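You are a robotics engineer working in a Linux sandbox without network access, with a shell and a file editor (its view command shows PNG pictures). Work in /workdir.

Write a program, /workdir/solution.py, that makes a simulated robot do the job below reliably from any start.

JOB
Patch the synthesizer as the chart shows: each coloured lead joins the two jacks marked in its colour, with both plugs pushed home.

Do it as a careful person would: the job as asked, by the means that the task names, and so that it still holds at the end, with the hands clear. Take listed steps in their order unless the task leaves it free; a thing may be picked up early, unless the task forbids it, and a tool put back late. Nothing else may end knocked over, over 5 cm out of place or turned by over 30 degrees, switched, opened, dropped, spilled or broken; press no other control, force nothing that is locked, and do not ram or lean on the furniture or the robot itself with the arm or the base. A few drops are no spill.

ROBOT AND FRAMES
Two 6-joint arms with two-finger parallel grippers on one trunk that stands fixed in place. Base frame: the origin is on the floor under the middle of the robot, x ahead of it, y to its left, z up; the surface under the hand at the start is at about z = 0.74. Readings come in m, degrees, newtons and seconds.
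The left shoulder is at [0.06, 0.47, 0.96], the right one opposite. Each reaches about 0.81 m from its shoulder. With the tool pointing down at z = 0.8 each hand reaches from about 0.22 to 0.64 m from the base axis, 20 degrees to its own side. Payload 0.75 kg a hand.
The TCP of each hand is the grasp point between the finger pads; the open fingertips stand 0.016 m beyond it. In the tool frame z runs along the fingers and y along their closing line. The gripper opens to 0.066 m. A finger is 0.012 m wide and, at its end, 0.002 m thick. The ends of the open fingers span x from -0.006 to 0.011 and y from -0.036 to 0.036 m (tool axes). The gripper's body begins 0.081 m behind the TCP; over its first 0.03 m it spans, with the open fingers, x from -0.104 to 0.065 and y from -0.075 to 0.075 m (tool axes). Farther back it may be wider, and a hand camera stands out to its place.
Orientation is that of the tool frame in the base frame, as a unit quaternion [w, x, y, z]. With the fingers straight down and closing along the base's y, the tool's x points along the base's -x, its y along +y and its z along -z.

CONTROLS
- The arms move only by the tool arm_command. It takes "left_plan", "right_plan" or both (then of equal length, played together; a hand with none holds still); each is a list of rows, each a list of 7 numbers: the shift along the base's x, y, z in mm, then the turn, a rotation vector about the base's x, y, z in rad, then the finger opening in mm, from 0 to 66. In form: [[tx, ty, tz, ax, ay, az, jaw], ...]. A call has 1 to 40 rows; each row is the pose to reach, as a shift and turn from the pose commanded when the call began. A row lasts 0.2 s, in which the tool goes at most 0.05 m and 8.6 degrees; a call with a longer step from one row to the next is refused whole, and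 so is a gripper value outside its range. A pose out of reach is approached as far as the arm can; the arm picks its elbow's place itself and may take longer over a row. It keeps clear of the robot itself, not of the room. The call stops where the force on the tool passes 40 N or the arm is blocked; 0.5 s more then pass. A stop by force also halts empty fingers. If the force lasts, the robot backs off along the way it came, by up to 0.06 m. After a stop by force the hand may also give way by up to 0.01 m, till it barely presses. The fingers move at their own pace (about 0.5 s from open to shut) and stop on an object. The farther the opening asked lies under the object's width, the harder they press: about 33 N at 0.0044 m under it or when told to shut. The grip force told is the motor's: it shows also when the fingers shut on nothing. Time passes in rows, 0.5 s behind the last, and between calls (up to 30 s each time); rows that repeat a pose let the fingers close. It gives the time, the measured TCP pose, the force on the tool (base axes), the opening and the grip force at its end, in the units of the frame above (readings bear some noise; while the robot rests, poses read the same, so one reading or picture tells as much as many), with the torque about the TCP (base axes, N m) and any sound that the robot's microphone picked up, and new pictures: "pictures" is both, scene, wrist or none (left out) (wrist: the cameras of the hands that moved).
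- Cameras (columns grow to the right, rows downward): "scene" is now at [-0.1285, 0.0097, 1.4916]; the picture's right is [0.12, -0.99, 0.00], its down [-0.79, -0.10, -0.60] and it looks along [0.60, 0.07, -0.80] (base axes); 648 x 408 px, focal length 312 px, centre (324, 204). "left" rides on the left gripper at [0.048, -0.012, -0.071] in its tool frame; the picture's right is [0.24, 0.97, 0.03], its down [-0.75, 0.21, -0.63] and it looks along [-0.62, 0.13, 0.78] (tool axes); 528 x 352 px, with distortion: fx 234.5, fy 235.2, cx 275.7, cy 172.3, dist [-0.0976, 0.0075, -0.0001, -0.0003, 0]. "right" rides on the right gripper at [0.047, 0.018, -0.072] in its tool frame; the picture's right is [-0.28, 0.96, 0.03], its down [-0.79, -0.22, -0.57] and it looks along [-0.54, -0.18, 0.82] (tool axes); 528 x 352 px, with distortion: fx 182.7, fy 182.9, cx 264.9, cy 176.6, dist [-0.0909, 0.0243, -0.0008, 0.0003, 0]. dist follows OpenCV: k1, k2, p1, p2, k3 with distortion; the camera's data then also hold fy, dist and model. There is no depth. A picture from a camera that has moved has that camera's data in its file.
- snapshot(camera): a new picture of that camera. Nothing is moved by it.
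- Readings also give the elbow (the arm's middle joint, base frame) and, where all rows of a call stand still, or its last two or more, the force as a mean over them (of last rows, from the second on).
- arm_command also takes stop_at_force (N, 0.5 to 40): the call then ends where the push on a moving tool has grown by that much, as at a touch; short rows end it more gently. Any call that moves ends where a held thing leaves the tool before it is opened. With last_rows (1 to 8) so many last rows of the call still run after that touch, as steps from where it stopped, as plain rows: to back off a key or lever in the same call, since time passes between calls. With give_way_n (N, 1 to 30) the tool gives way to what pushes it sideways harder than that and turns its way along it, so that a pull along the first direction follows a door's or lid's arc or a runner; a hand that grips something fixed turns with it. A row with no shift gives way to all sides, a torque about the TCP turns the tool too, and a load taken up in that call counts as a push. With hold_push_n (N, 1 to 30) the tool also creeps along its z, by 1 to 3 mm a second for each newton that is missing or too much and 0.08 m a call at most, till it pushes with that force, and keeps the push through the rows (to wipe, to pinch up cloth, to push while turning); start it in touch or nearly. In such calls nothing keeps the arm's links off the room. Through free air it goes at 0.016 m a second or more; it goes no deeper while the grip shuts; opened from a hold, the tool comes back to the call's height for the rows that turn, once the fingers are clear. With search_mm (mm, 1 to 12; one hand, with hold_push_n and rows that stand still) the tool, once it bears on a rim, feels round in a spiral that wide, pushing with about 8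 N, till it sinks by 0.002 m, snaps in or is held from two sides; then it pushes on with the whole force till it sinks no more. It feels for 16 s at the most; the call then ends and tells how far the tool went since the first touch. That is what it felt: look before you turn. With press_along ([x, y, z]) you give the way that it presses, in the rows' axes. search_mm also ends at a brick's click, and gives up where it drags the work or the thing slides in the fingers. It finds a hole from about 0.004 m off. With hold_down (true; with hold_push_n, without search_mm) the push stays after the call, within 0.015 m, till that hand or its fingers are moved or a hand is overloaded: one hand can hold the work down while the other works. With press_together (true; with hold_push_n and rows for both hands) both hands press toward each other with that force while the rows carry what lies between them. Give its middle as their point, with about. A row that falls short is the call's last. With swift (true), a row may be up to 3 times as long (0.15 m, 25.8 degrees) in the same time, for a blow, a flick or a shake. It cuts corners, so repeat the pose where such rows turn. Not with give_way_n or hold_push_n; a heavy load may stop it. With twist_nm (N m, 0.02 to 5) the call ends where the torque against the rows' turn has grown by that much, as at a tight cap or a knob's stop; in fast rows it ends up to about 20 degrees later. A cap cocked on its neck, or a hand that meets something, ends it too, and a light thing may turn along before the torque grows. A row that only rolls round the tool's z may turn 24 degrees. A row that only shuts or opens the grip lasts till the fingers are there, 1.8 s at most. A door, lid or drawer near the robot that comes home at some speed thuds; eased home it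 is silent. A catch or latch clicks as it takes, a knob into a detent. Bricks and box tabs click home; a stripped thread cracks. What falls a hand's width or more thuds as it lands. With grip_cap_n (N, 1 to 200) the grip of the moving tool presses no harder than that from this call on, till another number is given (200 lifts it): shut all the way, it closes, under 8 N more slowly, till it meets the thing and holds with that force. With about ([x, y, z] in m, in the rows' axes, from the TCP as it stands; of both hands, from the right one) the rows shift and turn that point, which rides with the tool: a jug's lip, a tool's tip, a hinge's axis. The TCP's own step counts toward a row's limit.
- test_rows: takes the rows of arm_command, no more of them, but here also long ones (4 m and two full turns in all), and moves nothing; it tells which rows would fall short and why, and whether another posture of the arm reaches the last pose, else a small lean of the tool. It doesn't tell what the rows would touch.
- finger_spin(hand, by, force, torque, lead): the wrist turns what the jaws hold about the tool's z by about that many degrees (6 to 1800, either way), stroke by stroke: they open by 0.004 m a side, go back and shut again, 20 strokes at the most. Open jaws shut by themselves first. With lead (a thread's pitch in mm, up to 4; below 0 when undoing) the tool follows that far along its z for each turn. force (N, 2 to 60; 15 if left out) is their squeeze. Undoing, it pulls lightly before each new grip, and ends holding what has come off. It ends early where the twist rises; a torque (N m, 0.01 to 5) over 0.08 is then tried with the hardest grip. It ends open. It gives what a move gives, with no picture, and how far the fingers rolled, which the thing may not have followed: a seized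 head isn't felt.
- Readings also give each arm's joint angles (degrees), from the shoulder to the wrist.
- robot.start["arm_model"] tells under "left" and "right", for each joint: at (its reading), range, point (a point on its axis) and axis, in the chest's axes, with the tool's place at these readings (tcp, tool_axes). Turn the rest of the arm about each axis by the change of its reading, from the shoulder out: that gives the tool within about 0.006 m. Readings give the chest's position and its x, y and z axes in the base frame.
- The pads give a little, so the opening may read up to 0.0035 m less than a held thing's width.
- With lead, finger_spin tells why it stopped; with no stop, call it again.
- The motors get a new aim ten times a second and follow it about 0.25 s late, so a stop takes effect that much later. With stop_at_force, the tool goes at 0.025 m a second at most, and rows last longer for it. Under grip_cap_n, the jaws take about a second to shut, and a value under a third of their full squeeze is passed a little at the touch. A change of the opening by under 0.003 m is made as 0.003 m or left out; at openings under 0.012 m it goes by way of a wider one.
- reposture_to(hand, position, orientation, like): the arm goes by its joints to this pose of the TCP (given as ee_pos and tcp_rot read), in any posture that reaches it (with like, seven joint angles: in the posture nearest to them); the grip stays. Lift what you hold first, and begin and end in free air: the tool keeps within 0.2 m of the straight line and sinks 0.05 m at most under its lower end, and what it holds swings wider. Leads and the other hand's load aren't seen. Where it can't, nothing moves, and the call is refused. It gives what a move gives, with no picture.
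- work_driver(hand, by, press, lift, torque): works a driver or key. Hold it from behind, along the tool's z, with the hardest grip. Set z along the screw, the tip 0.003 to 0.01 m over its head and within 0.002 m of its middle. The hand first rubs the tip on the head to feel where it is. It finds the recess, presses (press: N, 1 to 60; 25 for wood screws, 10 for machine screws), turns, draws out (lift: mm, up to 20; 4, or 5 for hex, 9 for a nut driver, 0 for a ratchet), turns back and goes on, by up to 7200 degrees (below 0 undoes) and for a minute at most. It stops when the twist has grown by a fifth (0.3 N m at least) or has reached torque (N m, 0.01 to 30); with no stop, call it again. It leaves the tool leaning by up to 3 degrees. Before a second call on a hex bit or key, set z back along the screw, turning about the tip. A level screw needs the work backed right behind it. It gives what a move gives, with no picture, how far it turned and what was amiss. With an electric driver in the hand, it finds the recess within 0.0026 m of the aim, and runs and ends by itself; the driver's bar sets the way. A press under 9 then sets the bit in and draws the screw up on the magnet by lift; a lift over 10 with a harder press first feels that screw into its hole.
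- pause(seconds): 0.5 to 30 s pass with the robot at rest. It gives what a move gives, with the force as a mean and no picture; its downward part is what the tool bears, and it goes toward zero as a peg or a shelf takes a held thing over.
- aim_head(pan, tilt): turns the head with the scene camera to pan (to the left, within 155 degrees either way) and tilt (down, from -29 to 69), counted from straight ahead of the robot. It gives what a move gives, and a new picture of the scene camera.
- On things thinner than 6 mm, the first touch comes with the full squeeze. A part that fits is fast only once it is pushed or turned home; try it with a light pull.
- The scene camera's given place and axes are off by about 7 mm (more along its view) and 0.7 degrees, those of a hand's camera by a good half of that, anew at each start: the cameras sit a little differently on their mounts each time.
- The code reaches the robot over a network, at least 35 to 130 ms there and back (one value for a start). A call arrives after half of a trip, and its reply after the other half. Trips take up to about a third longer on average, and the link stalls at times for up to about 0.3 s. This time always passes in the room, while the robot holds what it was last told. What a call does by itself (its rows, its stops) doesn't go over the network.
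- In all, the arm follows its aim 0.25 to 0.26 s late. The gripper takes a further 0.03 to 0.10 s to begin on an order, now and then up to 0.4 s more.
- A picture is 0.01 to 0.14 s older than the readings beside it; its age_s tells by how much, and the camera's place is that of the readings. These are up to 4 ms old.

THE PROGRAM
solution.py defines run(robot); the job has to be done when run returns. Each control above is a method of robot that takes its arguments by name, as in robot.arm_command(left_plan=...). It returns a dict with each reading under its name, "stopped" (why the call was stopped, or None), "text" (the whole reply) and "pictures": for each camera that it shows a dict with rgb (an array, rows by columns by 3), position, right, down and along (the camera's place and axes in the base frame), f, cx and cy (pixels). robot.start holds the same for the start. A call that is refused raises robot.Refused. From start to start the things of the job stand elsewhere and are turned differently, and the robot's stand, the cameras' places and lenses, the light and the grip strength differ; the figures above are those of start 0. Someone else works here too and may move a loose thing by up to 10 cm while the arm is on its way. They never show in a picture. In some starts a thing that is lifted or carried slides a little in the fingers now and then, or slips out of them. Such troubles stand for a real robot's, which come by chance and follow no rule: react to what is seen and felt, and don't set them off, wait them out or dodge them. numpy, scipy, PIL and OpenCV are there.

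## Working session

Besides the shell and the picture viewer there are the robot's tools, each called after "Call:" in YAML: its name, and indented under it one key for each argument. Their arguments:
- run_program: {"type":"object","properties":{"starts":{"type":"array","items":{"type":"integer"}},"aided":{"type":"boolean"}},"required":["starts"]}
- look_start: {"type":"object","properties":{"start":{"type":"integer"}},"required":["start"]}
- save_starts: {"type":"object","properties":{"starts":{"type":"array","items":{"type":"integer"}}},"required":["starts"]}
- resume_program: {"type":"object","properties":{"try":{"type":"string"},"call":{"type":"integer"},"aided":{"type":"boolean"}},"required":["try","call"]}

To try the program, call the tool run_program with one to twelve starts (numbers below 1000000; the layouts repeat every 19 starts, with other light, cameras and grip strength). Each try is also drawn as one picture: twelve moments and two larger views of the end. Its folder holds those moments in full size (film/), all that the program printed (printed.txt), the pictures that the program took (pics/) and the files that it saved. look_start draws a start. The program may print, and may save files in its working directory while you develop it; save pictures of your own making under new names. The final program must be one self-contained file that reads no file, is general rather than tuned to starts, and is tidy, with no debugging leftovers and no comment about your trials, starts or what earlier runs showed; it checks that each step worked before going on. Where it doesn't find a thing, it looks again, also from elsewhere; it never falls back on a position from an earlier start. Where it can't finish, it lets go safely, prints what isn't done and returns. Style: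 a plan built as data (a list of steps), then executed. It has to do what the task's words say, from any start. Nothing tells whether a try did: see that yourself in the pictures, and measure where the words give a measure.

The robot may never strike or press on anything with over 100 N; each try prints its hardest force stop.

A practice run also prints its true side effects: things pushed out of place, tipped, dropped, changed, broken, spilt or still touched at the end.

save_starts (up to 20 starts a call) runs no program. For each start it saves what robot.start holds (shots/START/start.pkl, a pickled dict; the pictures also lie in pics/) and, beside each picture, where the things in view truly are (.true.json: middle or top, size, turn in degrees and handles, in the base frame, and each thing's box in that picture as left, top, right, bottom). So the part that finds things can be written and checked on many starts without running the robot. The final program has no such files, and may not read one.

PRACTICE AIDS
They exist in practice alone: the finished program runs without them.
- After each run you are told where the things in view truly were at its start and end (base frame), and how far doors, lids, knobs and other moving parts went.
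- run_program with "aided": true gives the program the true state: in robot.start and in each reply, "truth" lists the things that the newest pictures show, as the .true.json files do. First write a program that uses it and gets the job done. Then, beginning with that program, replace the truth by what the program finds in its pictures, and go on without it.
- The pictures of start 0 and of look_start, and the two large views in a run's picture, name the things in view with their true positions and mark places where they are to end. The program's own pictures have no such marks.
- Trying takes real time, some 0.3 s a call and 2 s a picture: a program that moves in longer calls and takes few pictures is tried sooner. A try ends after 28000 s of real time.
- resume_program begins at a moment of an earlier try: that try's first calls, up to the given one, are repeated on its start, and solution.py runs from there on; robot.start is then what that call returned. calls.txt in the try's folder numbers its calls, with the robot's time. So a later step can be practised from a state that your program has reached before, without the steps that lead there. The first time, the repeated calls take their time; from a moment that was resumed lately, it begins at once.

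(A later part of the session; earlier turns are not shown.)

Call:
run_program:
  starts: [0,2,3,5,6,8,11,14,15,16,23,37]

```text
start 0: the program ran to its end; ended at 128 s after 95 calls; force stops 0; side effects: none; picture: runs/008_start0/film.png
truly, at the start (base frame, m): red patch lead middle [0.455, -0.305, 0.743]; red plug middle [0.41, -0.213, 0.747], turned 5.0 degrees; red plug middle [0.47, -0.182, 0.747], turned 179.0 degrees; orange patch lead middle [0.455, 0.467, 0.743]; orange plug middle [0.398, 0.38, 0.747], turned -9.0 degrees; orange plug middle [0.447, 0.344, 0.747], turned 147.0 degrees; yellow patch lead middle [0.321, 0.441, 0.743]; yellow plug middle [0.33, 0.324, 0.747], turned -169.0 degrees; yellow plug middle [0.383, 0.348, 0.747], turned -158.0 degrees; green patch lead middle [0.613, 0.449, 0.743]; green plug middle [0.578, 0.348, 0.747], turned 162.0 degrees; green plug middle [0.593, 0.337, 0.747], turned 15.0 degrees; teal patch lead middle [0.677, 0.425, 0.743]; teal plug middle [0.637, 0.321, 0.747], turned 75.0 degrees; teal plug middle [0.688, 0.31, 0.747], turned 171.0 degrees; blue patch lead middle [0.501, -0.273, 0.745]
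truly, at the end (base frame, m): red patch lead middle [0.455, -0.305, 0.743]; red plug middle [0.41, -0.213, 0.747], turned 5.0 degrees; red plug middle [0.47, -0.182, 0.747], turned 179.0 degrees; orange patch lead middle [0.455, 0.467, 0.743]; orange plug middle [0.398, 0.38, 0.747], turned -9.0 degrees; orange plug middle [0.447, 0.344, 0.747], turned 147.0 degrees; yellow patch lead middle [0.321, 0.441, 0.743]; yellow plug middle [0.33, 0.324, 0.747], turned -169.0 degrees; yellow plug middle [0.383, 0.348, 0.747], turned -158.0 degrees; green patch lead middle [0.613, 0.449, 0.743]; green plug middle [0.578, 0.348, 0.747], turned 162.0 degrees; green plug middle [0.593, 0.337, 0.747], turned 15.0 degrees; teal patch lead middle [0.677, 0.425, 0.743]; teal plug middle [0.637, 0.321, 0.747], turned 75.0 degrees; teal plug middle [0.688, 0.31, 0.747], turned 171.0 degrees; blue patch lead middle [0.501, -0.273, 0.745]

start 2: the program ran to its end; ended at 126 s after 95 calls; force stops 0; side effects: none; picture: runs/008_start2/film.png
truly, at the start (base frame, m): red patch lead middle [0.448, -0.234, 0.751]; red plug middle [0.421, -0.122, 0.756], turned 122.0 degrees; red plug middle [0.457, -0.119, 0.756], turned 145.0 degrees; orange patch lead middle [0.334, 0.571, 0.753]; orange plug middle [0.336, 0.463, 0.756], turned 12.0 degrees; orange plug middle [0.384, 0.459, 0.756], turned 17.0 degrees; yellow patch lead middle [0.277, 0.495, 0.751]; yellow plug middle [0.225, 0.397, 0.756], turned 164.0 degrees; yellow plug middle [0.29, 0.373, 0.756], turned 161.0 degrees; green patch lead middle [0.51, 0.528, 0.751]; green plug middle [0.481, 0.424, 0.756], turned 177.0 degrees; green plug middle [0.52, 0.407, 0.756], turned 5.0 degrees;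 teal patch lead middle [0.627, 0.496, 0.751]; teal plug middle [0.637, 0.386, 0.756], turned 34.0 degrees; teal plug middle [0.707, 0.401, 0.756], turned -157.0 degrees; blue patch lead middle [0.496, -0.244, 0.751]
truly, at the end (base frame, m): red patch lead middle [0.448, -0.234, 0.751]; red plug middle [0.421, -0.122, 0.756], turned 122.0 degrees; red plug middle [0.457, -0.119, 0.756], turned 145.0 degrees; orange patch lead middle [0.334, 0.571, 0.753]; orange plug middle [0.336, 0.463, 0.756], turned 12.0 degrees; orange plug middle [0.384, 0.459, 0.756], turned 17.0 degrees; yellow patch lead middle [0.277, 0.495, 0.751]; yellow plug middle [0.225, 0.397, 0.756], turned 164.0 degrees; yellow plug middle [0.29, 0.373, 0.756], turned 161.0 degrees; green plug middle [0.481, 0.424, 0.756], turned 177.0 degrees; green plug middle [0.52, 0.407, 0.756], turned 5.0 degrees; teal patch lead middle [0.627, 0.496, 0.751]; teal plug middle [0.637, 0.386, 0.756], turned 34.0 degrees; teal plug middle [0.707, 0.401, 0.756], turned -157.0 degrees; blue patch lead middle [0.496, -0.244, 0.751]; blue plug middle [0.478, -0.129, 0.756], turned 153.0 degrees

start 3: the program ran to its end; ended at 133 s after 95 calls; force stops 0; side effects: none; picture: runs/008_start3/film.png
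truly, at the start (base frame, m): red patch lead middle [0.265, -0.342, 0.748]; red plug middle [0.336, -0.243, 0.752], turned -24.0 degrees; red plug middle [0.358, -0.292, 0.752], turned -55.0 degrees; orange patch lead middle [0.465, 0.433, 0.748]; orange plug middle [0.418, 0.333, 0.752], turned 121.0 degrees; orange plug middle [0.441, 0.319, 0.752], turned -6.0 degrees; yellow patch lead middle [0.363, 0.347, 0.748]; yellow plug middle [0.31, 0.246, 0.752], turned -4.0 degrees; yellow plug middle [0.344, 0.235, 0.752], turned -7.0 degrees; green patch lead middle [0.583, 0.421, 0.748]; green plug middle [0.547, 0.323, 0.752], turned 172.0 degrees; green plug middle [0.562, 0.304, 0.752], turned 2.0 degrees; teal patch lead middle [0.694, 0.382, 0.748]; teal plug middle [0.658, 0.266, 0.752], turned -4.0 degrees; teal plug middle [0.729, 0.274, 0.752], turned 12.0 degrees; blue patch lead middle [0.405, -0.334, 0.748]
truly, at the end (base frame, m): red patch lead middle [0.265, -0.342, 0.748]; red plug middle [0.336, -0.243, 0.752], turned -24.0 degrees; red plug middle [0.358, -0.292, 0.752], turned -55.0 degrees; orange plug middle [0.418, 0.333, 0.752], turned 121.0 degrees; orange plug middle [0.441, 0.319, 0.752], turned -6.0 degrees; yellow patch lead middle [0.363, 0.347, 0.748]; yellow plug middle [0.31, 0.246, 0.752], turned -4.0 degrees; yellow plug middle [0.344, 0.235, 0.752], turned -7.0 degrees; green patch lead middle [0.583, 0.421, 0.748]; green plug middle [0.547, 0.323, 0.752], turned 172.0 degrees; green plug middle [0.562, 0.304, 0.752], turned 2.0 degrees; teal patch lead middle [0.694, 0.382, 0.748]; teal plug middle [0.658, 0.266, 0.752], turned -4.0 degrees; teal plug middle [0.729, 0.274, 0.752], turned 12.0 degrees; blue patch lead middle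 [0.405, -0.334, 0.748]; blue plug middle [0.387, -0.217, 0.752], turned -180.0 degrees

start 5: the program ran to its end; ended at 125 s after 95 calls; force stops 0; side effects: none; picture: runs/008_start5/film.png
truly, at the start (base frame, m): red patch lead middle [0.265, -0.309, 0.741]; red plug middle [0.313, -0.209, 0.744], turned -33.0 degrees; red plug middle [0.338, -0.227, 0.744], turned -35.0 degrees; orange patch lead middle [0.328, 0.419, 0.742]; orange plug middle [0.32, 0.303, 0.745], turned 149.0 degrees; orange plug middle [0.361, 0.321, 0.744], turned 5.0 degrees; yellow patch lead middle [0.264, 0.425, 0.742]; yellow plug middle [0.252, 0.346, 0.744], turned 14.0 degrees; yellow plug middle [0.233, 0.308, 0.744], turned -50.0 degrees; green patch lead middle [0.512, 0.401, 0.74]; green plug middle [0.479, 0.295, 0.744], turned 3.0 degrees; green plug middle [0.515, 0.292, 0.744], turned 161.0 degrees; teal patch lead middle [0.698, 0.289, 0.74]; teal plug middle [0.591, 0.235, 0.744], turned -41.0 degrees; teal plug middle [0.663, 0.183, 0.744], turned 3.0 degrees; blue patch lead middle [0.407, -0.35, 0.74]
truly, at the end (base frame, m): red patch lead middle [0.265, -0.309, 0.741]; red plug middle [0.313, -0.209, 0.744], turned -33.0 degrees; red plug middle [0.338, -0.227, 0.744], turned -35.0 degrees; orange patch lead middle [0.328, 0.419, 0.742]; orange plug middle [0.32, 0.303, 0.745], turned 149.0 degrees; orange plug middle [0.361, 0.321, 0.744], turned 5.0 degrees; yellow patch lead middle [0.264, 0.425, 0.742]; yellow plug middle [0.252, 0.346, 0.744], turned 14.0 degrees; yellow plug middle [0.233, 0.308, 0.744], turned -50.0 degrees; green patch lead middle [0.512, 0.401, 0.74]; green plug middle [0.479, 0.295, 0.744],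 turned 3.0 degrees; green plug middle [0.515, 0.292, 0.744], turned 161.0 degrees; teal patch lead middle [0.698, 0.289, 0.74]; blue patch lead middle [0.407, -0.35, 0.74]; blue plug middle [0.402, -0.239, 0.744], turned 33.0 degrees; blue plug middle [0.438, -0.243, 0.744], turned 6.0 degrees

start 6: the program ran to its end; ended at 128 s after 95 calls; force stops 0; side effects: none; picture: runs/008_start6/film.png
truly, at the start (base frame, m): red patch lead middle [0.449, -0.342, 0.739]; red plug middle [0.407, -0.229, 0.743], turned -174.0 degrees; red plug middle [0.477, -0.231, 0.743], turned 176.0 degrees; orange patch lead middle [0.453, 0.454, 0.741]; orange plug middle [0.403, 0.357, 0.743], turned 168.0 degrees; orange plug middle [0.442, 0.334, 0.743], turned 169.0 degrees; yellow patch lead middle [0.348, 0.415, 0.742]; yellow plug middle [0.292, 0.299, 0.744], turned -161.0 degrees; yellow plug middle [0.316, 0.346, 0.743], turned 114.0 degrees; green patch lead middle [0.572, 0.447, 0.739]; green plug middle [0.536, 0.345, 0.743], turned 6.0 degrees; green plug middle [0.585, 0.326, 0.743], turned 173.0 degrees; teal patch lead middle [0.658, 0.366, 0.739]; teal plug middle [0.664, 0.248, 0.743], turned 19.0 degrees; teal plug middle [0.731, 0.275, 0.743], turned -167.0 degrees; blue patch lead middle [0.663, -0.227, 0.739]
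truly, at the end (base frame, m): red patch lead middle [0.449, -0.342, 0.739]; red plug middle [0.407, -0.229, 0.743], turned -174.0 degrees; red plug middle [0.477, -0.231, 0.743], turned 176.0 degrees; orange patch lead middle [0.453, 0.454, 0.741]; orange plug middle [0.403, 0.357, 0.743], turned 168.0 degrees; orange plug middle [0.442, 0.334, 0.743], turned 169.0 degrees; yellow patch lead middle [0.348, 0.415, 0.742]; yellow plug middle [0.292, 0.299, 0.744], turned -161.0 degrees; yellow plug middle [0.316, 0.346, 0.743], turned 114.0 degrees; green patch lead middle [0.572, 0.447, 0.739]; green plug middle [0.536, 0.345, 0.743], turned 6.0 degrees; green plug middle [0.585, 0.326, 0.743], turned 173.0 degrees; teal patch lead middle [0.658, 0.366, 0.739]; teal plug middle [0.664, 0.248, 0.743], turned 19.0 degrees; teal plug middle [0.731, 0.275, 0.743], turned -167.0 degrees; blue patch lead middle [0.663, -0.227, 0.739]

start 8: the program ran to its end; ended at 130 s after 95 calls; force stops 0; side effects: none; picture: runs/008_start8/film.png
truly, at the start (base frame, m): red patch lead middle [0.378, -0.221, 0.736]; red plug middle [0.386, -0.148, 0.742], turned 87.0 degrees; red plug middle [0.379, -0.096, 0.739], turned 20.0 degrees; orange patch lead middle [0.4, 0.467, 0.736]; orange plug middle [0.377, 0.359, 0.739], turned 174.0 degrees; orange plug middle [0.413, 0.357, 0.739], turned 26.0 degrees; yellow patch lead middle [0.371, 0.397, 0.736]; yellow plug middle [0.288, 0.311, 0.739], turned -35.0 degrees; yellow plug middle [0.362, 0.287, 0.739], turned -23.0 degrees; green patch lead middle [0.538, 0.528, 0.737]; green plug middle [0.559, 0.439, 0.739], turned -75.0 degrees; green plug middle [0.528, 0.428, 0.739], turned -154.0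 degrees; teal patch lead middle [0.639, 0.393, 0.736]; teal plug middle [0.537, 0.31, 0.739], turned -38.0 degrees; teal plug middle [0.724, 0.295, 0.739], turned -136.0 degrees; blue patch lead middle [0.392, -0.339, 0.736]
truly, at the end (base frame, m): red patch lead middle [0.378, -0.221, 0.736]; red plug middle [0.386, -0.148, 0.742], turned 87.0 degrees; red plug middle [0.379, -0.096, 0.739], turned 20.0 degrees; orange patch lead middle [0.4, 0.467, 0.736]; orange plug middle [0.377, 0.359, 0.739], turned 174.0 degrees; orange plug middle [0.413, 0.357, 0.739], turned 26.0 degrees; yellow patch lead middle [0.371, 0.397, 0.736]; yellow plug middle [0.288, 0.311, 0.739], turned -35.0 degrees; yellow plug middle [0.362, 0.287, 0.739], turned -23.0 degrees; green plug middle [0.559, 0.439, 0.739], turned -75.0 degrees; green plug middle [0.528, 0.428, 0.739], turned -154.0 degrees; teal patch lead middle [0.639, 0.393, 0.736]; teal plug middle [0.724, 0.295, 0.739], turned -136.0 degrees; blue patch lead middle [0.392, -0.339, 0.736]; blue plug middle [0.43, -0.23, 0.739], turned 134.0 degrees; blue plug middle [0.466, -0.262, 0.739], turned 144.0 degrees

start 11: the program ran to its end; ended at 129 s after 95 calls; force stops 0; side effects: none; picture: runs/008_start11/film.png
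truly, at the start (base frame, m): red patch lead middle [0.269, -0.227, 0.737]; red plug middle [0.217, -0.124, 0.742], turned 30.0 degrees; red plug middle [0.252, -0.114, 0.742], turned 172.0 degrees; orange patch lead middle [0.293, 0.408, 0.738]; orange plug middle [0.284, 0.294, 0.741], turned 2.0 degrees; orange plug middle [0.32, 0.296, 0.741], turned 9.0 degrees; yellow patch lead middle [0.256, 0.403, 0.738]; yellow plug middle [0.202, 0.302, 0.741], turned -19.0 degrees; yellow plug middle [0.234, 0.29, 0.741], turned -16.0 degrees; green patch lead middle [0.428, 0.413, 0.737]; green plug middle [0.425, 0.299, 0.742], turned 25.0 degrees; green plug middle [0.46, 0.303, 0.742], turned 178.0 degrees; teal patch lead middle [0.558, 0.428, 0.737]; teal plug middle [0.499, 0.299, 0.741], turned -7.0 degrees; teal plug middle [0.6, 0.344, 0.742], turned 161.0 degrees; blue patch lead middle [0.382, -0.31, 0.737]
truly, at the end (base frame, m): red patch lead middle [0.269, -0.227, 0.737]; red plug middle [0.217, -0.124, 0.742], turned 30.0 degrees; red plug middle [0.252, -0.114, 0.742], turned 172.0 degrees; orange patch lead middle [0.293, 0.408, 0.738]; orange plug middle [0.284, 0.294, 0.741], turned 2.0 degrees; orange plug middle [0.32, 0.296, 0.741], turned 9.0 degrees; yellow patch lead middle [0.256, 0.403, 0.738]; yellow plug middle [0.234, 0.29, 0.741], turned -16.0 degrees; green patch lead middle [0.428, 0.413, 0.737]; green plug middle [0.425, 0.299, 0.742], turned 25.0 degrees; green plug middle [0.46, 0.303, 0.742], turned 178.0 degrees; teal patch lead middle [0.558, 0.428, 0.737]; teal plug middle [0.499, 0.299, 0.741], turned -7.0 degrees; teal plug middle [0.6, 0.344, 0.742], turned 161.0 degrees; blue patch lead middle [0.382, -0.31, 0.737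]; blue plug middle [0.361, -0.2, 0.742], turned -4.0 degrees

start 14: the program ran to its end; ended at 124 s after 95 calls; force stops 0; side effects: none; picture: runs/008_start14/film.png
truly, at the start (base frame, m): red patch lead middle [0.358, -0.356, 0.751]; red plug middle [0.343, -0.242, 0.754], turned 2.0 degrees; red plug middle [0.374, -0.251, 0.754], turned 0.0 degrees; orange patch lead middle [0.479, 0.408, 0.752]; orange plug middle [0.359, 0.432, 0.754], turned 102.0 degrees; orange plug middle [0.42, 0.287, 0.754], turned 162.0 degrees; yellow patch lead middle [0.325, 0.335, 0.75]; yellow plug middle [0.345, 0.209, 0.754], turned -167.0 degrees; yellow plug middle [0.394, 0.263, 0.754], turned -161.0 degrees; green patch lead middle [0.598, 0.403, 0.75]; green plug middle [0.564, 0.296, 0.754], turned -8.0 degrees; green plug middle [0.598, 0.291, 0.754], turned 165.0 degrees; teal patch lead middle [0.673, 0.378, 0.75]; teal plug middle [0.669, 0.266, 0.754], turned 168.0 degrees; teal plug middle [0.738, 0.28, 0.754], turned 72.0 degrees; blue patch lead middle [0.408, -0.36, 0.752]
truly, at the end (base frame, m): red patch lead middle [0.358, -0.356, 0.751]; red plug middle [0.343, -0.242, 0.754], turned 2.0 degrees; red plug middle [0.374, -0.251, 0.754], turned 0.0 degrees; orange patch lead middle [0.479, 0.408, 0.752]; orange plug middle [0.359, 0.432, 0.754], turned 102.0 degrees; orange plug middle [0.42, 0.287, 0.754], turned 162.0 degrees; yellow patch lead middle [0.325, 0.335, 0.75]; yellow plug middle [0.345, 0.209, 0.754], turned -167.0 degrees; yellow plug middle [0.394, 0.263, 0.754], turned -161.0 degrees; green patch lead middle [0.598, 0.403, 0.75]; green plug middle [0.564, 0.296, 0.754], turned -8.0 degrees;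 green plug middle [0.598, 0.291, 0.754], turned 165.0 degrees; teal patch lead middle [0.673, 0.378, 0.75]; teal plug middle [0.669, 0.266, 0.754], turned 168.0 degrees; teal plug middle [0.738, 0.28, 0.754], turned 72.0 degrees; blue patch lead middle [0.408, -0.36, 0.752]

start 15: the program ran to its end; ended at 128 s after 95 calls; force stops 0; side effects: none; picture: runs/008_start15/film.png
truly, at the start (base frame, m): red patch lead middle [0.316, -0.223, 0.738]; red plug middle [0.304, -0.11, 0.74], turned -1.0 degrees; red plug middle [0.338, -0.119, 0.74], turned -5.0 degrees; orange patch lead middle [0.313, 0.367, 0.74]; orange plug middle [0.251, 0.271, 0.74], turned -27.0 degrees; orange plug middle [0.276, 0.273, 0.74], turned -35.0 degrees; yellow patch lead middle [0.368, 0.562, 0.737]; yellow plug middle [0.262, 0.493, 0.74], turned -41.0 degrees; yellow plug middle [0.35, 0.456, 0.74], turned 134.0 degrees; green patch lead middle [0.583, 0.33, 0.737]; green plug middle [0.573, 0.227, 0.74], turned 18.0 degrees; green plug middle [0.631, 0.219, 0.74], turned -170.0 degrees; teal patch lead middle [0.639, 0.533, 0.737]; teal plug middle [0.594, 0.429, 0.74], turned 1.0 degrees; teal plug middle [0.639, 0.425, 0.74], turned 1.0 degrees; blue patch lead middle [0.365, -0.219, 0.738]
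truly, at the end (base frame, m): red patch lead middle [0.316, -0.223, 0.738]; red plug middle [0.304, -0.11, 0.74], turned -1.0 degrees; red plug middle [0.338, -0.119, 0.74], turned -5.0 degrees; orange patch lead middle [0.313, 0.367, 0.74]; orange plug middle [0.251, 0.271, 0.74], turned -27.0 degrees; orange plug middle [0.276, 0.273, 0.74], turned -35.0 degrees; yellow patch lead middle [0.368, 0.562, 0.737]; yellow plug middle [0.262, 0.493, 0.74], turned -41.0 degrees; yellow plug middle [0.35, 0.456, 0.74], turned 134.0 degrees; green patch lead middle [0.583, 0.33, 0.737]; green plug middle [0.573, 0.227, 0.74], turned 18.0 degrees; green plug middle [0.631, 0.219, 0.74], turned -170.0 degrees; teal patch lead middle [0.639, 0.533, 0.737]; teal plug middle [0.594, 0.429, 0.74], turned 1.0 degrees; teal plug middle [0.639, 0.425, 0.74], turned 1.0 degrees; blue patch lead middle [0.365, -0.219, 0.738]

start 16: the program ran to its end; ended at 126 s after 95 calls; force stops 0; side effects: none; picture: runs/008_start16/film.png
truly, at the start (base frame, m): red patch lead middle [0.388, -0.322, 0.737]; red plug middle [0.367, -0.211, 0.741], turned 22.0 degrees; red plug middle [0.404, -0.21, 0.741], turned 170.0 degrees; orange patch lead middle [0.356, 0.485, 0.737]; orange plug middle [0.318, 0.379, 0.741], turned 38.0 degrees; orange plug middle [0.355, 0.371, 0.741], turned 165.0 degrees; yellow patch lead middle [0.225, 0.416, 0.737]; yellow plug middle [0.246, 0.301, 0.741], turned -164.0 degrees; yellow plug middle [0.292, 0.328, 0.741], turned -156.0 degrees; green patch lead middle [0.519, 0.455, 0.737]; green plug middle [0.472, 0.352, 0.741], turned -180.0 degrees; green plug middle [0.534, 0.34, 0.741], turned 156.0 degrees; teal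 patch lead middle [0.611, 0.433, 0.737]; teal plug middle [0.574, 0.327, 0.741], turned -1.0 degrees; teal plug middle [0.609, 0.321, 0.741], turned 38.0 degrees; blue patch lead middle [0.443, -0.335, 0.737]
truly, at the end (base frame, m): red patch lead middle [0.388, -0.322, 0.737]; red plug middle [0.367, -0.211, 0.741], turned 22.0 degrees; red plug middle [0.404, -0.21, 0.741], turned 170.0 degrees; orange patch lead middle [0.356, 0.485, 0.737]; orange plug middle [0.318, 0.379, 0.741], turned 38.0 degrees; orange plug middle [0.355, 0.371, 0.741], turned 165.0 degrees; yellow patch lead middle [0.225, 0.416, 0.737]; yellow plug middle [0.246, 0.301, 0.741], turned -164.0 degrees; yellow plug middle [0.292, 0.328, 0.741], turned -156.0 degrees; green patch lead middle [0.519, 0.455, 0.737]; green plug middle [0.472, 0.352, 0.741], turned -180.0 degrees; green plug middle [0.534, 0.34, 0.741], turned 156.0 degrees; teal patch lead middle [0.611, 0.433, 0.737]; teal plug middle [0.574, 0.327, 0.741], turned -1.0 degrees; teal plug middle [0.609, 0.321, 0.741], turned 38.0 degrees; blue patch lead middle [0.443, -0.335, 0.737]

start 23: the program ran to its end; ended at 122 s after 95 calls; force stops 0; side effects: none; picture: runs/008_start23/film.png
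truly, at the start (base frame, m): red patch lead middle [0.444, -0.348, 0.739]; red plug middle [0.401, -0.256, 0.744], turned 177.0 degrees; red plug middle [0.48, -0.219, 0.744], turned 164.0 degrees; orange patch lead middle [0.415, 0.433, 0.74]; orange plug middle [0.398, 0.319, 0.744], turned -53.0 degrees; orange plug middle [0.434, 0.32, 0.744], turned 3.0 degrees; yellow patch lead middle [0.364, 0.335, 0.739]; yellow plug middle [0.319, 0.229, 0.744], turned 28.0 degrees; yellow plug middle [0.354, 0.22, 0.744], turned -3.0 degrees; green patch lead middle [0.54, 0.374, 0.739]; green plug middle [0.51, 0.257, 0.744], turned 37.0 degrees; green plug middle [0.568, 0.265, 0.744], turned 25.0 degrees; teal patch lead middle [0.701, 0.356, 0.739]; teal plug middle [0.611, 0.274, 0.744], turned -18.0 degrees; teal plug middle [0.733, 0.23, 0.744], turned 180.0 degrees; blue patch lead middle [0.505, -0.408, 0.739]
truly, at the end (base frame, m): red patch lead middle [0.444, -0.348, 0.739]; red plug middle [0.401, -0.256, 0.744], turned 177.0 degrees; red plug middle [0.48, -0.219, 0.744], turned 164.0 degrees; orange patch lead middle [0.415, 0.433, 0.74]; orange plug middle [0.398, 0.319, 0.744], turned -53.0 degrees; orange plug middle [0.434, 0.32, 0.744], turned 3.0 degrees; yellow patch lead middle [0.364, 0.335, 0.739]; yellow plug middle [0.319, 0.229, 0.744], turned 28.0 degrees; yellow plug middle [0.354, 0.22, 0.744], turned -3.0 degrees; green patch lead middle [0.54, 0.374, 0.739]; green plug middle [0.51, 0.257, 0.744], turned 37.0 degrees; green plug middle [0.568, 0.265, 0.744], turned 25.0 degrees; teal patch lead middle [0.701, 0.356, 0.739]; teal plug middle [0.611, 0.274, 0.744], turned -18.0 degrees; blue patch lead middle [0.505, -0.408, 0.739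]; blue plug middle [0.49, -0.289, 0.744], turned 169.0 degrees

start 37: the program ran to its end; ended at 127 s after 95 calls; force stops 0; side effects: none; picture: runs/008_start37/film.png
truly, at the start (base frame, m): red patch lead middle [0.425, -0.17, 0.751]; red plug middle [0.469, -0.064, 0.755], turned 142.0 degrees; red plug middle [0.503, -0.092, 0.755], turned 141.0 degrees; orange patch lead middle [0.305, 0.499, 0.751]; orange plug middle [0.301, 0.386, 0.755], turned 17.0 degrees; orange plug middle [0.326, 0.392, 0.755], turned -180.0 degrees; yellow patch lead middle [0.246, 0.456, 0.751]; yellow plug middle [0.269, 0.34, 0.755], turned 26.0 degrees; green patch lead middle [0.453, 0.548, 0.751]; green plug middle [0.437, 0.443, 0.755], turned 4.0 degrees; green plug middle [0.464, 0.433, 0.755], turned 173.0 degrees; teal patch lead middle [0.581, 0.506, 0.751]; teal plug middle [0.566, 0.398, 0.755], turned 17.0 degrees; teal plug middle [0.657, 0.407, 0.755], turned -159.0 degrees; blue patch lead middle [0.513, -0.211, 0.751]; blue plug middle [0.557, -0.105, 0.755], turned 140.0 degrees
truly, at the end (base frame, m): red patch lead middle [0.425, -0.17, 0.751]; red plug middle [0.469, -0.064, 0.755], turned 142.0 degrees; red plug middle [0.503, -0.092, 0.755], turned 141.0 degrees; orange patch lead middle [0.305, 0.499, 0.751]; orange plug middle [0.301, 0.386, 0.755], turned 17.0 degrees; orange plug middle [0.326, 0.392, 0.755], turned -180.0 degrees; yellow patch lead middle [0.246, 0.456, 0.751]; yellow plug middle [0.269, 0.34, 0.755], turned 26.0 degrees; green plug middle [0.437, 0.443, 0.755], turned 4.0 degrees; green plug middle [0.464, 0.433, 0.755], turned 173.0 degrees; teal patch lead middle [0.581, 0.506, 0.751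]; teal plug middle [0.566, 0.398, 0.755], turned 17.0 degrees; teal plug middle [0.657, 0.407, 0.755], turned -159.0 degrees; blue patch lead middle [0.513, -0.211, 0.751]; blue plug middle [0.557, -0.105, 0.755], turned 140.0 degrees; blue plug middle [0.585, -0.129, 0.755], turned 11.0 degrees
```

```bash
cd /workdir; for d in runs/008*; do echo -n "$d "; head -1 $d/out.txt | sed 's/  */ /g'; done
```

```text
runs/008_start0 [72 t=95] [1.2 1.3 1.6 2.4 3. 1.4 2.7 2.9 1.7 1.5 1.6 0.8 0.9 0.8 0.8 1.2 1. 0.9 2.2 1.6 1.7 1.6] [0.5084 0.0904 0.7974] 1.0291250289238996 plug z 0.7446334878458128 len 0.06689312688005347
runs/008_start11 [72 t=96] [1.1 0.9 0.6 1.9 1.5 0.6 1. 1.3 0.9 1.7 1.6 1.1 0.6 1. 1.3 1.7 0.8 1. 1.3 0.8 1.8 1.9] [0.374 0.0418 0.8004] 1.1050745142802114 plug z 0.7437491753114867 len 0.07182984342821375
runs/008_start14 [72 t=92] [1.1 0.5 0.3 1.7 0.7 1.2 0.7 1.3 1.5 1. 1. 0.9 1.8 1.2 3.1 2.2 2.9 1.3 3.2 3.4 1.9 1. 2.1] [0.4837 0.02 0.8064] 1.0239682850728153 plug z 0.7538721731795953 len 0.066557938529733
runs/008_start15 [72 t=95] [0.3 1.2 1.4 1.5 0.9 1. 1.1 1.1 1.3 1. 0.7 0.7 0.4 1.1 1.1 0.8 0.7 0.9 0.9 0.9 1.5 1.3] [0.3789 0.131 0.7898] 0.9788775371619696 plug z 0.7396528737162068 len 0.06362703991552802
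runs/008_start16 [72 t=94] [0.4 1.3 1.1 1.2 1.1 1.5 1.3 0.8 2.4 2.2 1.6 1.3 1.8 1.1 2.1 2.1 2.5 1.2 2.7 3.3 3.2 2.4 1.9] [0.435 0.0367 0.7915] 1.0529331884391449 plug z 0.7375534631547771 len 0.06844065724854442
runs/008_start2 [72 t=94] [0.5 1.2 0.6 1.4 0.7 1.3 0.9 0.6 1.6 1.3 1.9 1.7 1.1 1.3 1.3 1.4 1.6 0.8 1.1 0.3 1.8 0.7] [0.4354 0.1432 0.8146] 1.1235252472319324 plug z 0.756983441332216 len 0.0730291410700756
runs/008_start23 [72 t=91] [1. 0.9 1.2 1.2 1.5 0.4 1.3 1.5 1.4 1.4 0.5 1.2 0.7 1.1 1. 1.9 0.3 1. 1. 0.9 1.6 0.7] [0.4681 0.0165 0.8005] 1.1201329121574781 plug z 0.7430574845589997 len 0.07280863929023608
runs/008_start3 [72 t=99] [0.7 0.6 0.6 1.2 0.8 1.1 0.6 0.6 0.6 0.7 1.5 1.1 0.8 1. 1. 0.9 1.3 1. 1.2 1.2 0.6 1.6 1.5] [0.4886 0.0211 0.8096] 1.0820202868201145 plug z 0.7541683846676046 len 0.07033131864330745
runs/008_start37 [72 t=94] [0.7 0.5 0.7 1.1 1.1 0.5 0.7 1.1 1.3 1. 0.8 1. 1.8 2.4 1.8 1.5 2.1 2. 2.2 0.7 1.9] [0.4392 0.1571 0.8052] 1.013039919073408 plug z 0.753312095948699 len 0.06584759473977153
runs/008_start5 [72 t=94] [0.3 0.9 1.4 1.7 1.1 1. 0.8 1.5 1.6 2.3 1.3 1.4 0.8 0.8 1.6 1.3 1. 1.2 1.9 1.5 0.7 2. ] [0.388 0.0233 0.7915] 0.9917886742657319 plug z 0.7406475437610207 len 0.06446626382727258
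runs/008_start6 [72 t=96] [0.6 0.7 0.5 0.6 0.3 0.8 1.4 0.8 1. 1.8 0.5 1.3 1.2 0.7 1.1 1. 0.7 0.7 1.4 1.7 1.1 1.2] [0.4358 0.0321 0.7982] 1.09225113418733 plug z 0.7422141866982311 len 0.07099632372217646
runs/008_start8 [72 t=96] [0.9 1.7 0.9 1.8 1.7 1.7 0.9 2.8 2.4 1.9 1.8 1.1 1. 0.8 1.5 1.2 1.4 0.6 1.9 2. 1.3 1.5 1.6] [0.4244 0.1028 0.7881] 0.9732646553243196 plug z 0.73818201937648 len 0.06326220259608077
```

```bash
cd /workdir && ls && cat src/kin.py src/cam.py && cat build.py exp/harness.py dev.py km.py
```

```text
build.py
crop.py
dev.py
exp
km.py
mont.py
o.sh
pics
runs
shots
solution.py
src
start0
t.py
t2.py
v
import time
import numpy as np
import cv2
from scipy.spatial.transform import Rotation
from scipy.optimize import least_squares

UP = np.array([0.0, 0.0, 1.0])
HANDS = ("left", "right")


def unit(v):
    v = np.asarray(v, float)
    return v / (np.linalg.norm(v, axis=-1, keepdims=True) + 1e-12)


def turn(rotvec):
    return cv2.Rodrigues(np.asarray(rotvec, float).reshape(3))[0]


def rotvec(matrix):
    return Rotation.from_matrix(matrix).as_rotvec()


def pose(rotation, position):
    out = np.eye(4)
    out[:3, :3], out[:3, 3] = rotation, position
    return out


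def inverse(t):
    return pose(t[:3, :3].T, -t[:3, :3].T @ t[:3, 3])


def apply(t, points):
    return np.asarray(points, float) @ t[:3, :3].T + t[:3, 3]


def heading(angle):
    return np.array([np.cos(angle), np.sin(angle), 0.0])


def wrap(angle):
    return (angle + np.pi) % (2 * np.pi) - np.pi


def frame(z, x):
    z = unit(z)
    x = unit(x - np.dot(x, z) * z)
    return np.column_stack([x, np.cross(z, x), z])


def leaning(azimuth, tilt):
    """Tool axes with the fingers `tilt` off straight down toward `azimuth`, camera underneath."""
    ahead = heading(azimuth)
    return frame(ahead * np.sin(tilt) - UP * np.cos(tilt), -ahead * np.cos(tilt) - UP * np.sin(tilt))


def about_z(a):
    c, s = np.cos(a), np.sin(a)
    return np.array([[c, -s, 0.0], [s, c, 0.0], [0.0, 0.0, 1.0]])


def about_y(a):
    c, s = np.cos(a), np.sin(a)
    return np.array([[c, 0.0, s], [0.0, 1.0, 0.0], [-s, 0.0, c]])


class Kinematics:
    """One arm as waist, shoulder, elbow and a z-y-z wrist; angles in radians."""
    USED = [0, 1, 3, 4, 5, 6]

    def __init__(self, model, chest):
        point = apply(chest, np.array(model["point"])[self.USED])
        flip = np.sign(model["axis"][0][2])
        self.sign = np.array([flip, 1, 1, flip, 1, flip])
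        self.range = np.sort(np.radians(model["range"])[self.USED] * self.sign[:, None])
        q = self.read(model["at"])
        self.shoulder = point[1]
        self.upper = (about_z(q[0]) @ about_y(q[1])).T @ (point[2] - point[1]) * [1, 0, 1]
        self.fore = np.linalg.norm(point[4] - point[2])
        self.hand = np.linalg.norm(apply(chest, model["tcp"]) - point[4])

    def read(self, degrees):
        return np.radians(degrees)[self.USED] * self.sign

    def chain(self, q):
        r = about_z(q[0]) @ about_y(q[1])
        elbow = self.shoulder + r @ self.upper
        r = r @ about_y(q[2])
        wrist = elbow + r[:, 2] * self.fore
        r = r @ about_z(q[3]) @ about_y(q[4]) @ about_z(q[5])
        return elbow, wrist, pose(r, wrist + r[:, 2] * self.hand)

    def forward(self, q):
        return self.chain(q)[2]

    def solve(self, tool, margin=0.08):
        """All joint sets that put the tool there and keep `margin` from the joints' ends."""
        d = tool[:3, 3] - tool[:3, 2] * self.hand - self.shoulder
        a, b, c = np.linalg.norm(self.upper), self.fore, np.linalg.norm(d)
        if not abs(a - b) < c < a + b:
            return []
        crook = np.arctan2(self.upper[0], self.upper[2])
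        waist = np.arctan2(d[1], d[0])
        lift = np.arctan2(np.hypot(d[0], d[1]), d[2]) - np.arccos((a * a + c * c - b * b) / (2 * a * c)) - crook
        elbow = np.pi - np.arccos((a * a + b * b - c * c) / (2 * a * b)) + crook
        r = (about_z(waist) @ about_y(lift + elbow)).T @ tool[:3, :3]
        roll, bend = np.arctan2(r[1, 2], r[0, 2]), np.arccos(np.clip(r[2, 2], -1, 1))
        spin = np.arctan2(r[2, 1], -r[2, 0])
        both = [np.array([waist, lift, elbow, roll, bend, spin]),
                np.array([waist, lift, elbow, wrap(roll + np.pi), -bend, wrap(spin + np.pi)])]
        return [q for q in both if np.all(q > self.range[:, 0] + margin) and np.all(q < self.range[:, 1] - margin)]

    def axes(self, q):
        elbow, wrist, tool = self.chain(q)
        waist = about_z(q[0])
        forearm = waist @ about_y(q[1] + q[2]) @ about_z(q[3])
        return (np.array([UP, waist[:, 1], waist[:, 1], forearm[:, 2], forearm[:, 1], tool[:3, 2]]),
                np.array([self.shoulder, self.shoulder, elbow, wrist, wrist, wrist]))

    def torques(self, q, point, force):
        axes, pivots = self.axes(q)
        return np.sum(axes * np.cross(point - pivots, force), axis=1)

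    def weight(self, q):
        """Rough torques (N m) of the arm's own weight."""
        elbow, wrist, tool = self.chain(q)
        out = np.zeros(6)
        for newtons, point, joints in ((7.8, 0.3 * self.shoulder + 0.7 * elbow, 2), (7.2, 0.37 * elbow + 0.63 * wrist, 3),
                                       (6.5, apply(tool, [-0.01, 0, -0.1]), 6)):
            out[:joints] += self.torques(q, point, -UP * newtons)[:joints]
        return out


class View:
    """A picture with its lens and its camera's pose."""

    def __init__(self, picture, place=None):
        self.picture, self.rgb = picture, picture["rgb"]
        self.f = np.array([picture["f"], picture.get("fy", picture["f"])], float)
        self.centre = np.array([picture["cx"], picture["cy"]], float) - 0.5
        self.dist = np.array(picture.get("dist", np.zeros(5)), float)
        self.told = pose(frame(picture["along"], np.array(picture["right"])), picture["position"])
        self.place = self.told if place is None else place

    def at(self, place):
        return View(self.picture, place)

    @property
    def eye(self):
        return self.place[:3, 3]

    def bend(self, x, y):
        k1, k2, p1, p2, k3 = self.dist
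        r2 = np.minimum(x * x + y * y, 3.0)
        gain = 1 + r2 * (k1 + r2 * (k2 + r2 * k3))
        return gain, 2 * p1 * x * y + p2 * (r2 + 2 * x * x), p1 * (r2 + 2 * y * y) + 2 * p2 * x * y

    def depth(self, points):
        return (np.asarray(points) - self.eye) @ self.place[:3, 2]

    def project(self, points):
        p = (np.asarray(points, float) - self.eye) @ self.place[:3, :3]
        z = np.maximum(p[..., 2], 1e-4)
        x, y = np.clip(p[..., 0] / z, -20, 20), np.clip(p[..., 1] / z, -20, 20)
        gain, dx, dy = self.bend(x, y)
        return np.stack([x * gain + dx, y * gain + dy], -1) * self.f + self.centre

    def rays(self, pixels):
        n = (np.asarray(pixels, float) - self.centre) / self.f
        x, y = n[..., 0], n[..., 1]
        for _ in range(12):
            gain, dx, dy = self.bend(x, y)
            x, y = (n[..., 0] - dx) / gain, (n[..., 1] - dy) / gain
        return unit(np.stack([x, y, np.ones_like(x)], -1)) @ self.place[:3, :3].T

    def on_plane(self, pixels, point, normal=UP):
        rays = self.rays(pixels)
        return self.eye + rays * (np.dot(point - self.eye, normal) / (rays @ normal))[..., None]

    def inside(self, pixels, margin=2):
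        h, w = self.rgb.shape[:2]
        return np.all((pixels > margin) & (pixels < np.array([w, h]) - 1 - margin), axis=-1)


def sample(image, pixels, outside=0):
    """Bilinear values of an image at an array of (column, row) places."""
    flat = np.asarray(pixels, np.float32).reshape(-1, 2)
    padded = np.concatenate([flat, np.zeros((-len(flat) % 256, 2), np.float32)]).reshape(-1, 256, 2)
    if not len(flat):
        return np.zeros(pixels.shape[:-1] + image.shape[2:], image.dtype)
    values = cv2.remap(image, padded, None, cv2.INTER_LINEAR, borderValue=(outside,) * 4)
    return values.reshape((-1,) + image.shape[2:])[:len(flat)].reshape(pixels.shape[:-1] + image.shape[2:])
import sys,base64,os
# build.py exp [try call]
mods=open('/workdir/src/ORDER').read().split()
s=''.join(open(f'/workdir/src/{m}.py').read() for m in mods)
s+=open('/workdir/exp/harness.py').read()+open(f'/workdir/exp/{sys.argv[1]}.py').read()
if len(sys.argv)>2:
    s+=f"\nRESUME_CALL={sys.argv[3]}\nSTATE={base64.b64encode(open(f'/workdir/runs/{sys.argv[2]}/state_{sys.argv[3]}.bin','rb').read())!r}\n"
else: s+="\nRESUME_CALL=0\nSTATE=None\n"
open('/workdir/solution.py','w').write(s)
compile(s,'solution.py','exec')


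# ---------------------------------------------------------------- development harness
import pickle, builtins, traceback, base64, zlib, io
np.set_printoptions(precision=4, suppress=True, linewidth=200)
rad = np.radians
_out = open("out.txt", "w")
def print(*a, **k): builtins.print(*a, **k, file=_out, flush=True)
class _Pickler(pickle.Pickler):
    def persistent_id(self, o):
        if isinstance(o, Proxy): return "robot"
        if isinstance(o, type) and globals().get(o.__name__) is o and o.__module__ == Proxy.__module__: return o.__name__
class _Unpickler(pickle.Unpickler):
    def persistent_load(self, p): return PROXY if p == "robot" else globals()[p]
def _dumps(o):
    b = io.BytesIO(); _Pickler(b).dump(o); return zlib.compress(b.getvalue(), 1)
def checkpoint(state, tag=""):
    open("state_%d.bin" % PROXY.n, "wb").write(_dumps(state)); print("CHECKPOINT", PROXY.n, tag)
def keep(name, o):
    open("keep_%d_%s.bin" % (PROXY.n, name), "wb").write(_dumps(o))
def note(*a):
    print("[%d t=%.0f]" % (PROXY.n, PROXY.t), *a)
class Proxy:
    def __init__(self, robot):
        self.r = robot; self.start = robot.start; self.Refused = robot.Refused; self.log = []; self.n = RESUME_CALL; self.t = 0; self.rig = None
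    def __getattr__(self, name):
        f = getattr(self.r, name)
        def g(**kw):
            self.n += 1
            r = f(**kw)
            self.t = r.get("time", self.t)
            e = dict(r); e["pictures"] = {c: {**p, "rgb": zlib.crc32(np.ascontiguousarray(p["rgb"]).tobytes())} for c, p in (r.get("pictures") or {}).items()}
            self.log.append((self.n, name, kw, e))
            extra = [l for l in r.get("text", "").split("\n") if any(w in l for w in ("sound", "heard", "short", "stopp", "click", "thud"))]
            if extra: note("   >>", extra)
            return r
        return g
def run(robot):
    global PROXY
    PROXY = Proxy(robot)
    try:
        main(PROXY, _Unpickler(io.BytesIO(zlib.decompress(base64.b64decode(STATE)))).load() if STATE else None)
    except Exception:
        print(traceback.format_exc()); builtins.print(traceback.format_exc()[-500:])
    finally:
        pickle.dump(PROXY.log, open("log.pkl", "wb"))
def show(arm, goal=None, tag=""):
    t = arm.tool
    e = "" if goal is None else "err %s %s" % (((t - goal)[:3, 3] * 1000).round(1), np.degrees(rotvec(t[:3, :3] @ goal[:3, :3].T)).round(1))
    note(tag, arm.hand, t[:3, 3], e, "q", np.degrees(arm.q).round(), "F", arm.force, "open", arm.opening)
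import pickle,glob,os,sys
def load(*names):
    src=''.join(open(f'/workdir/src/{n}.py').read() for n in names)
    open('/tmp/_all.py','w').write(src)
    exec(compile(src,'/tmp/_all.py','exec'),sys._getframe(1).f_globals)
import numpy as np,cv2
from scipy.spatial.transform import Rotation
np.set_printoptions(precision=4,suppress=True,linewidth=200)
def toolof(r,h):
    w=list(r[h+'_tcp_rot']);T=np.eye(4);T[:3,:3]=Rotation.from_quat(w[1:]+w[:1]).as_matrix();T[:3,3]=r[h+'_ee_pos'];return T
def rundir(n): return glob.glob(f'/workdir/runs/{int(n):03d}_*')[0]
def log(n): return pickle.load(open(rundir(n)+'/log.pkl','rb'))
def save(name,rgb): cv2.imwrite('/workdir/v/'+name+'.png',np.ascontiguousarray(rgb[...,::-1]) if rgb.ndim==3 else rgb)
def logof(name): return pickle.load(open('/workdir/runs/'+name+'/log.pkl','rb'))
import zlib,io
def loadall():
    src=''.join(open(f'/workdir/src/{n}.py').read() for n in open('/workdir/src/ORDER').read().split())
    p=f'/tmp/_all{os.getpid()%4}.py';open(p,'w').write(src)
    exec(compile(src,p,'exec'),sys._getframe(1).f_globals)
def kept(path):
    g=sys.modules['__main__'].__dict__
    class U(pickle.Unpickler):
        def persistent_load(self,p): return None if p=='robot' else g[p]
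    if not path.startswith('/'): path='/workdir/runs/'+path
    return U(io.BytesIO(zlib.decompress(open(path,'rb').read()))).load()
rad=np.radians
from dev import *; loadall()
# km.py run cols scale pattern...   montage of kept views, turned upright when they look level
run,cols,s=sys.argv[1],int(sys.argv[2]),float(sys.argv[3])
d=rundir(run) if run.isdigit() else '/workdir/runs/'+run
fs=[f for p in sys.argv[4:] for f in sorted(glob.glob(d+f'/keep_{p}.bin'),key=lambda f:int(f.split('keep_')[1].split('_')[0]))]
ims=[]
for f in fs:
    v=kept(f);im=v.rgb
    if im.shape[0]!=352: im=im[20:372,60:588]
    else: im=im[::-1,::-1]
    im=cv2.resize(im,None,fx=s,fy=s,interpolation=cv2.INTER_CUBIC if s>1 else cv2.INTER_AREA)
    cv2.putText(im,f.split('keep_')[1][:-4],(5,15),0,0.5,(255,255,0),1);ims.append(im)
while len(ims)%cols: ims.append(ims[0]*0)
save('a',np.vstack([np.hstack(ims[i:i+cols]) for i in range(0,len(ims),cols)]))
```

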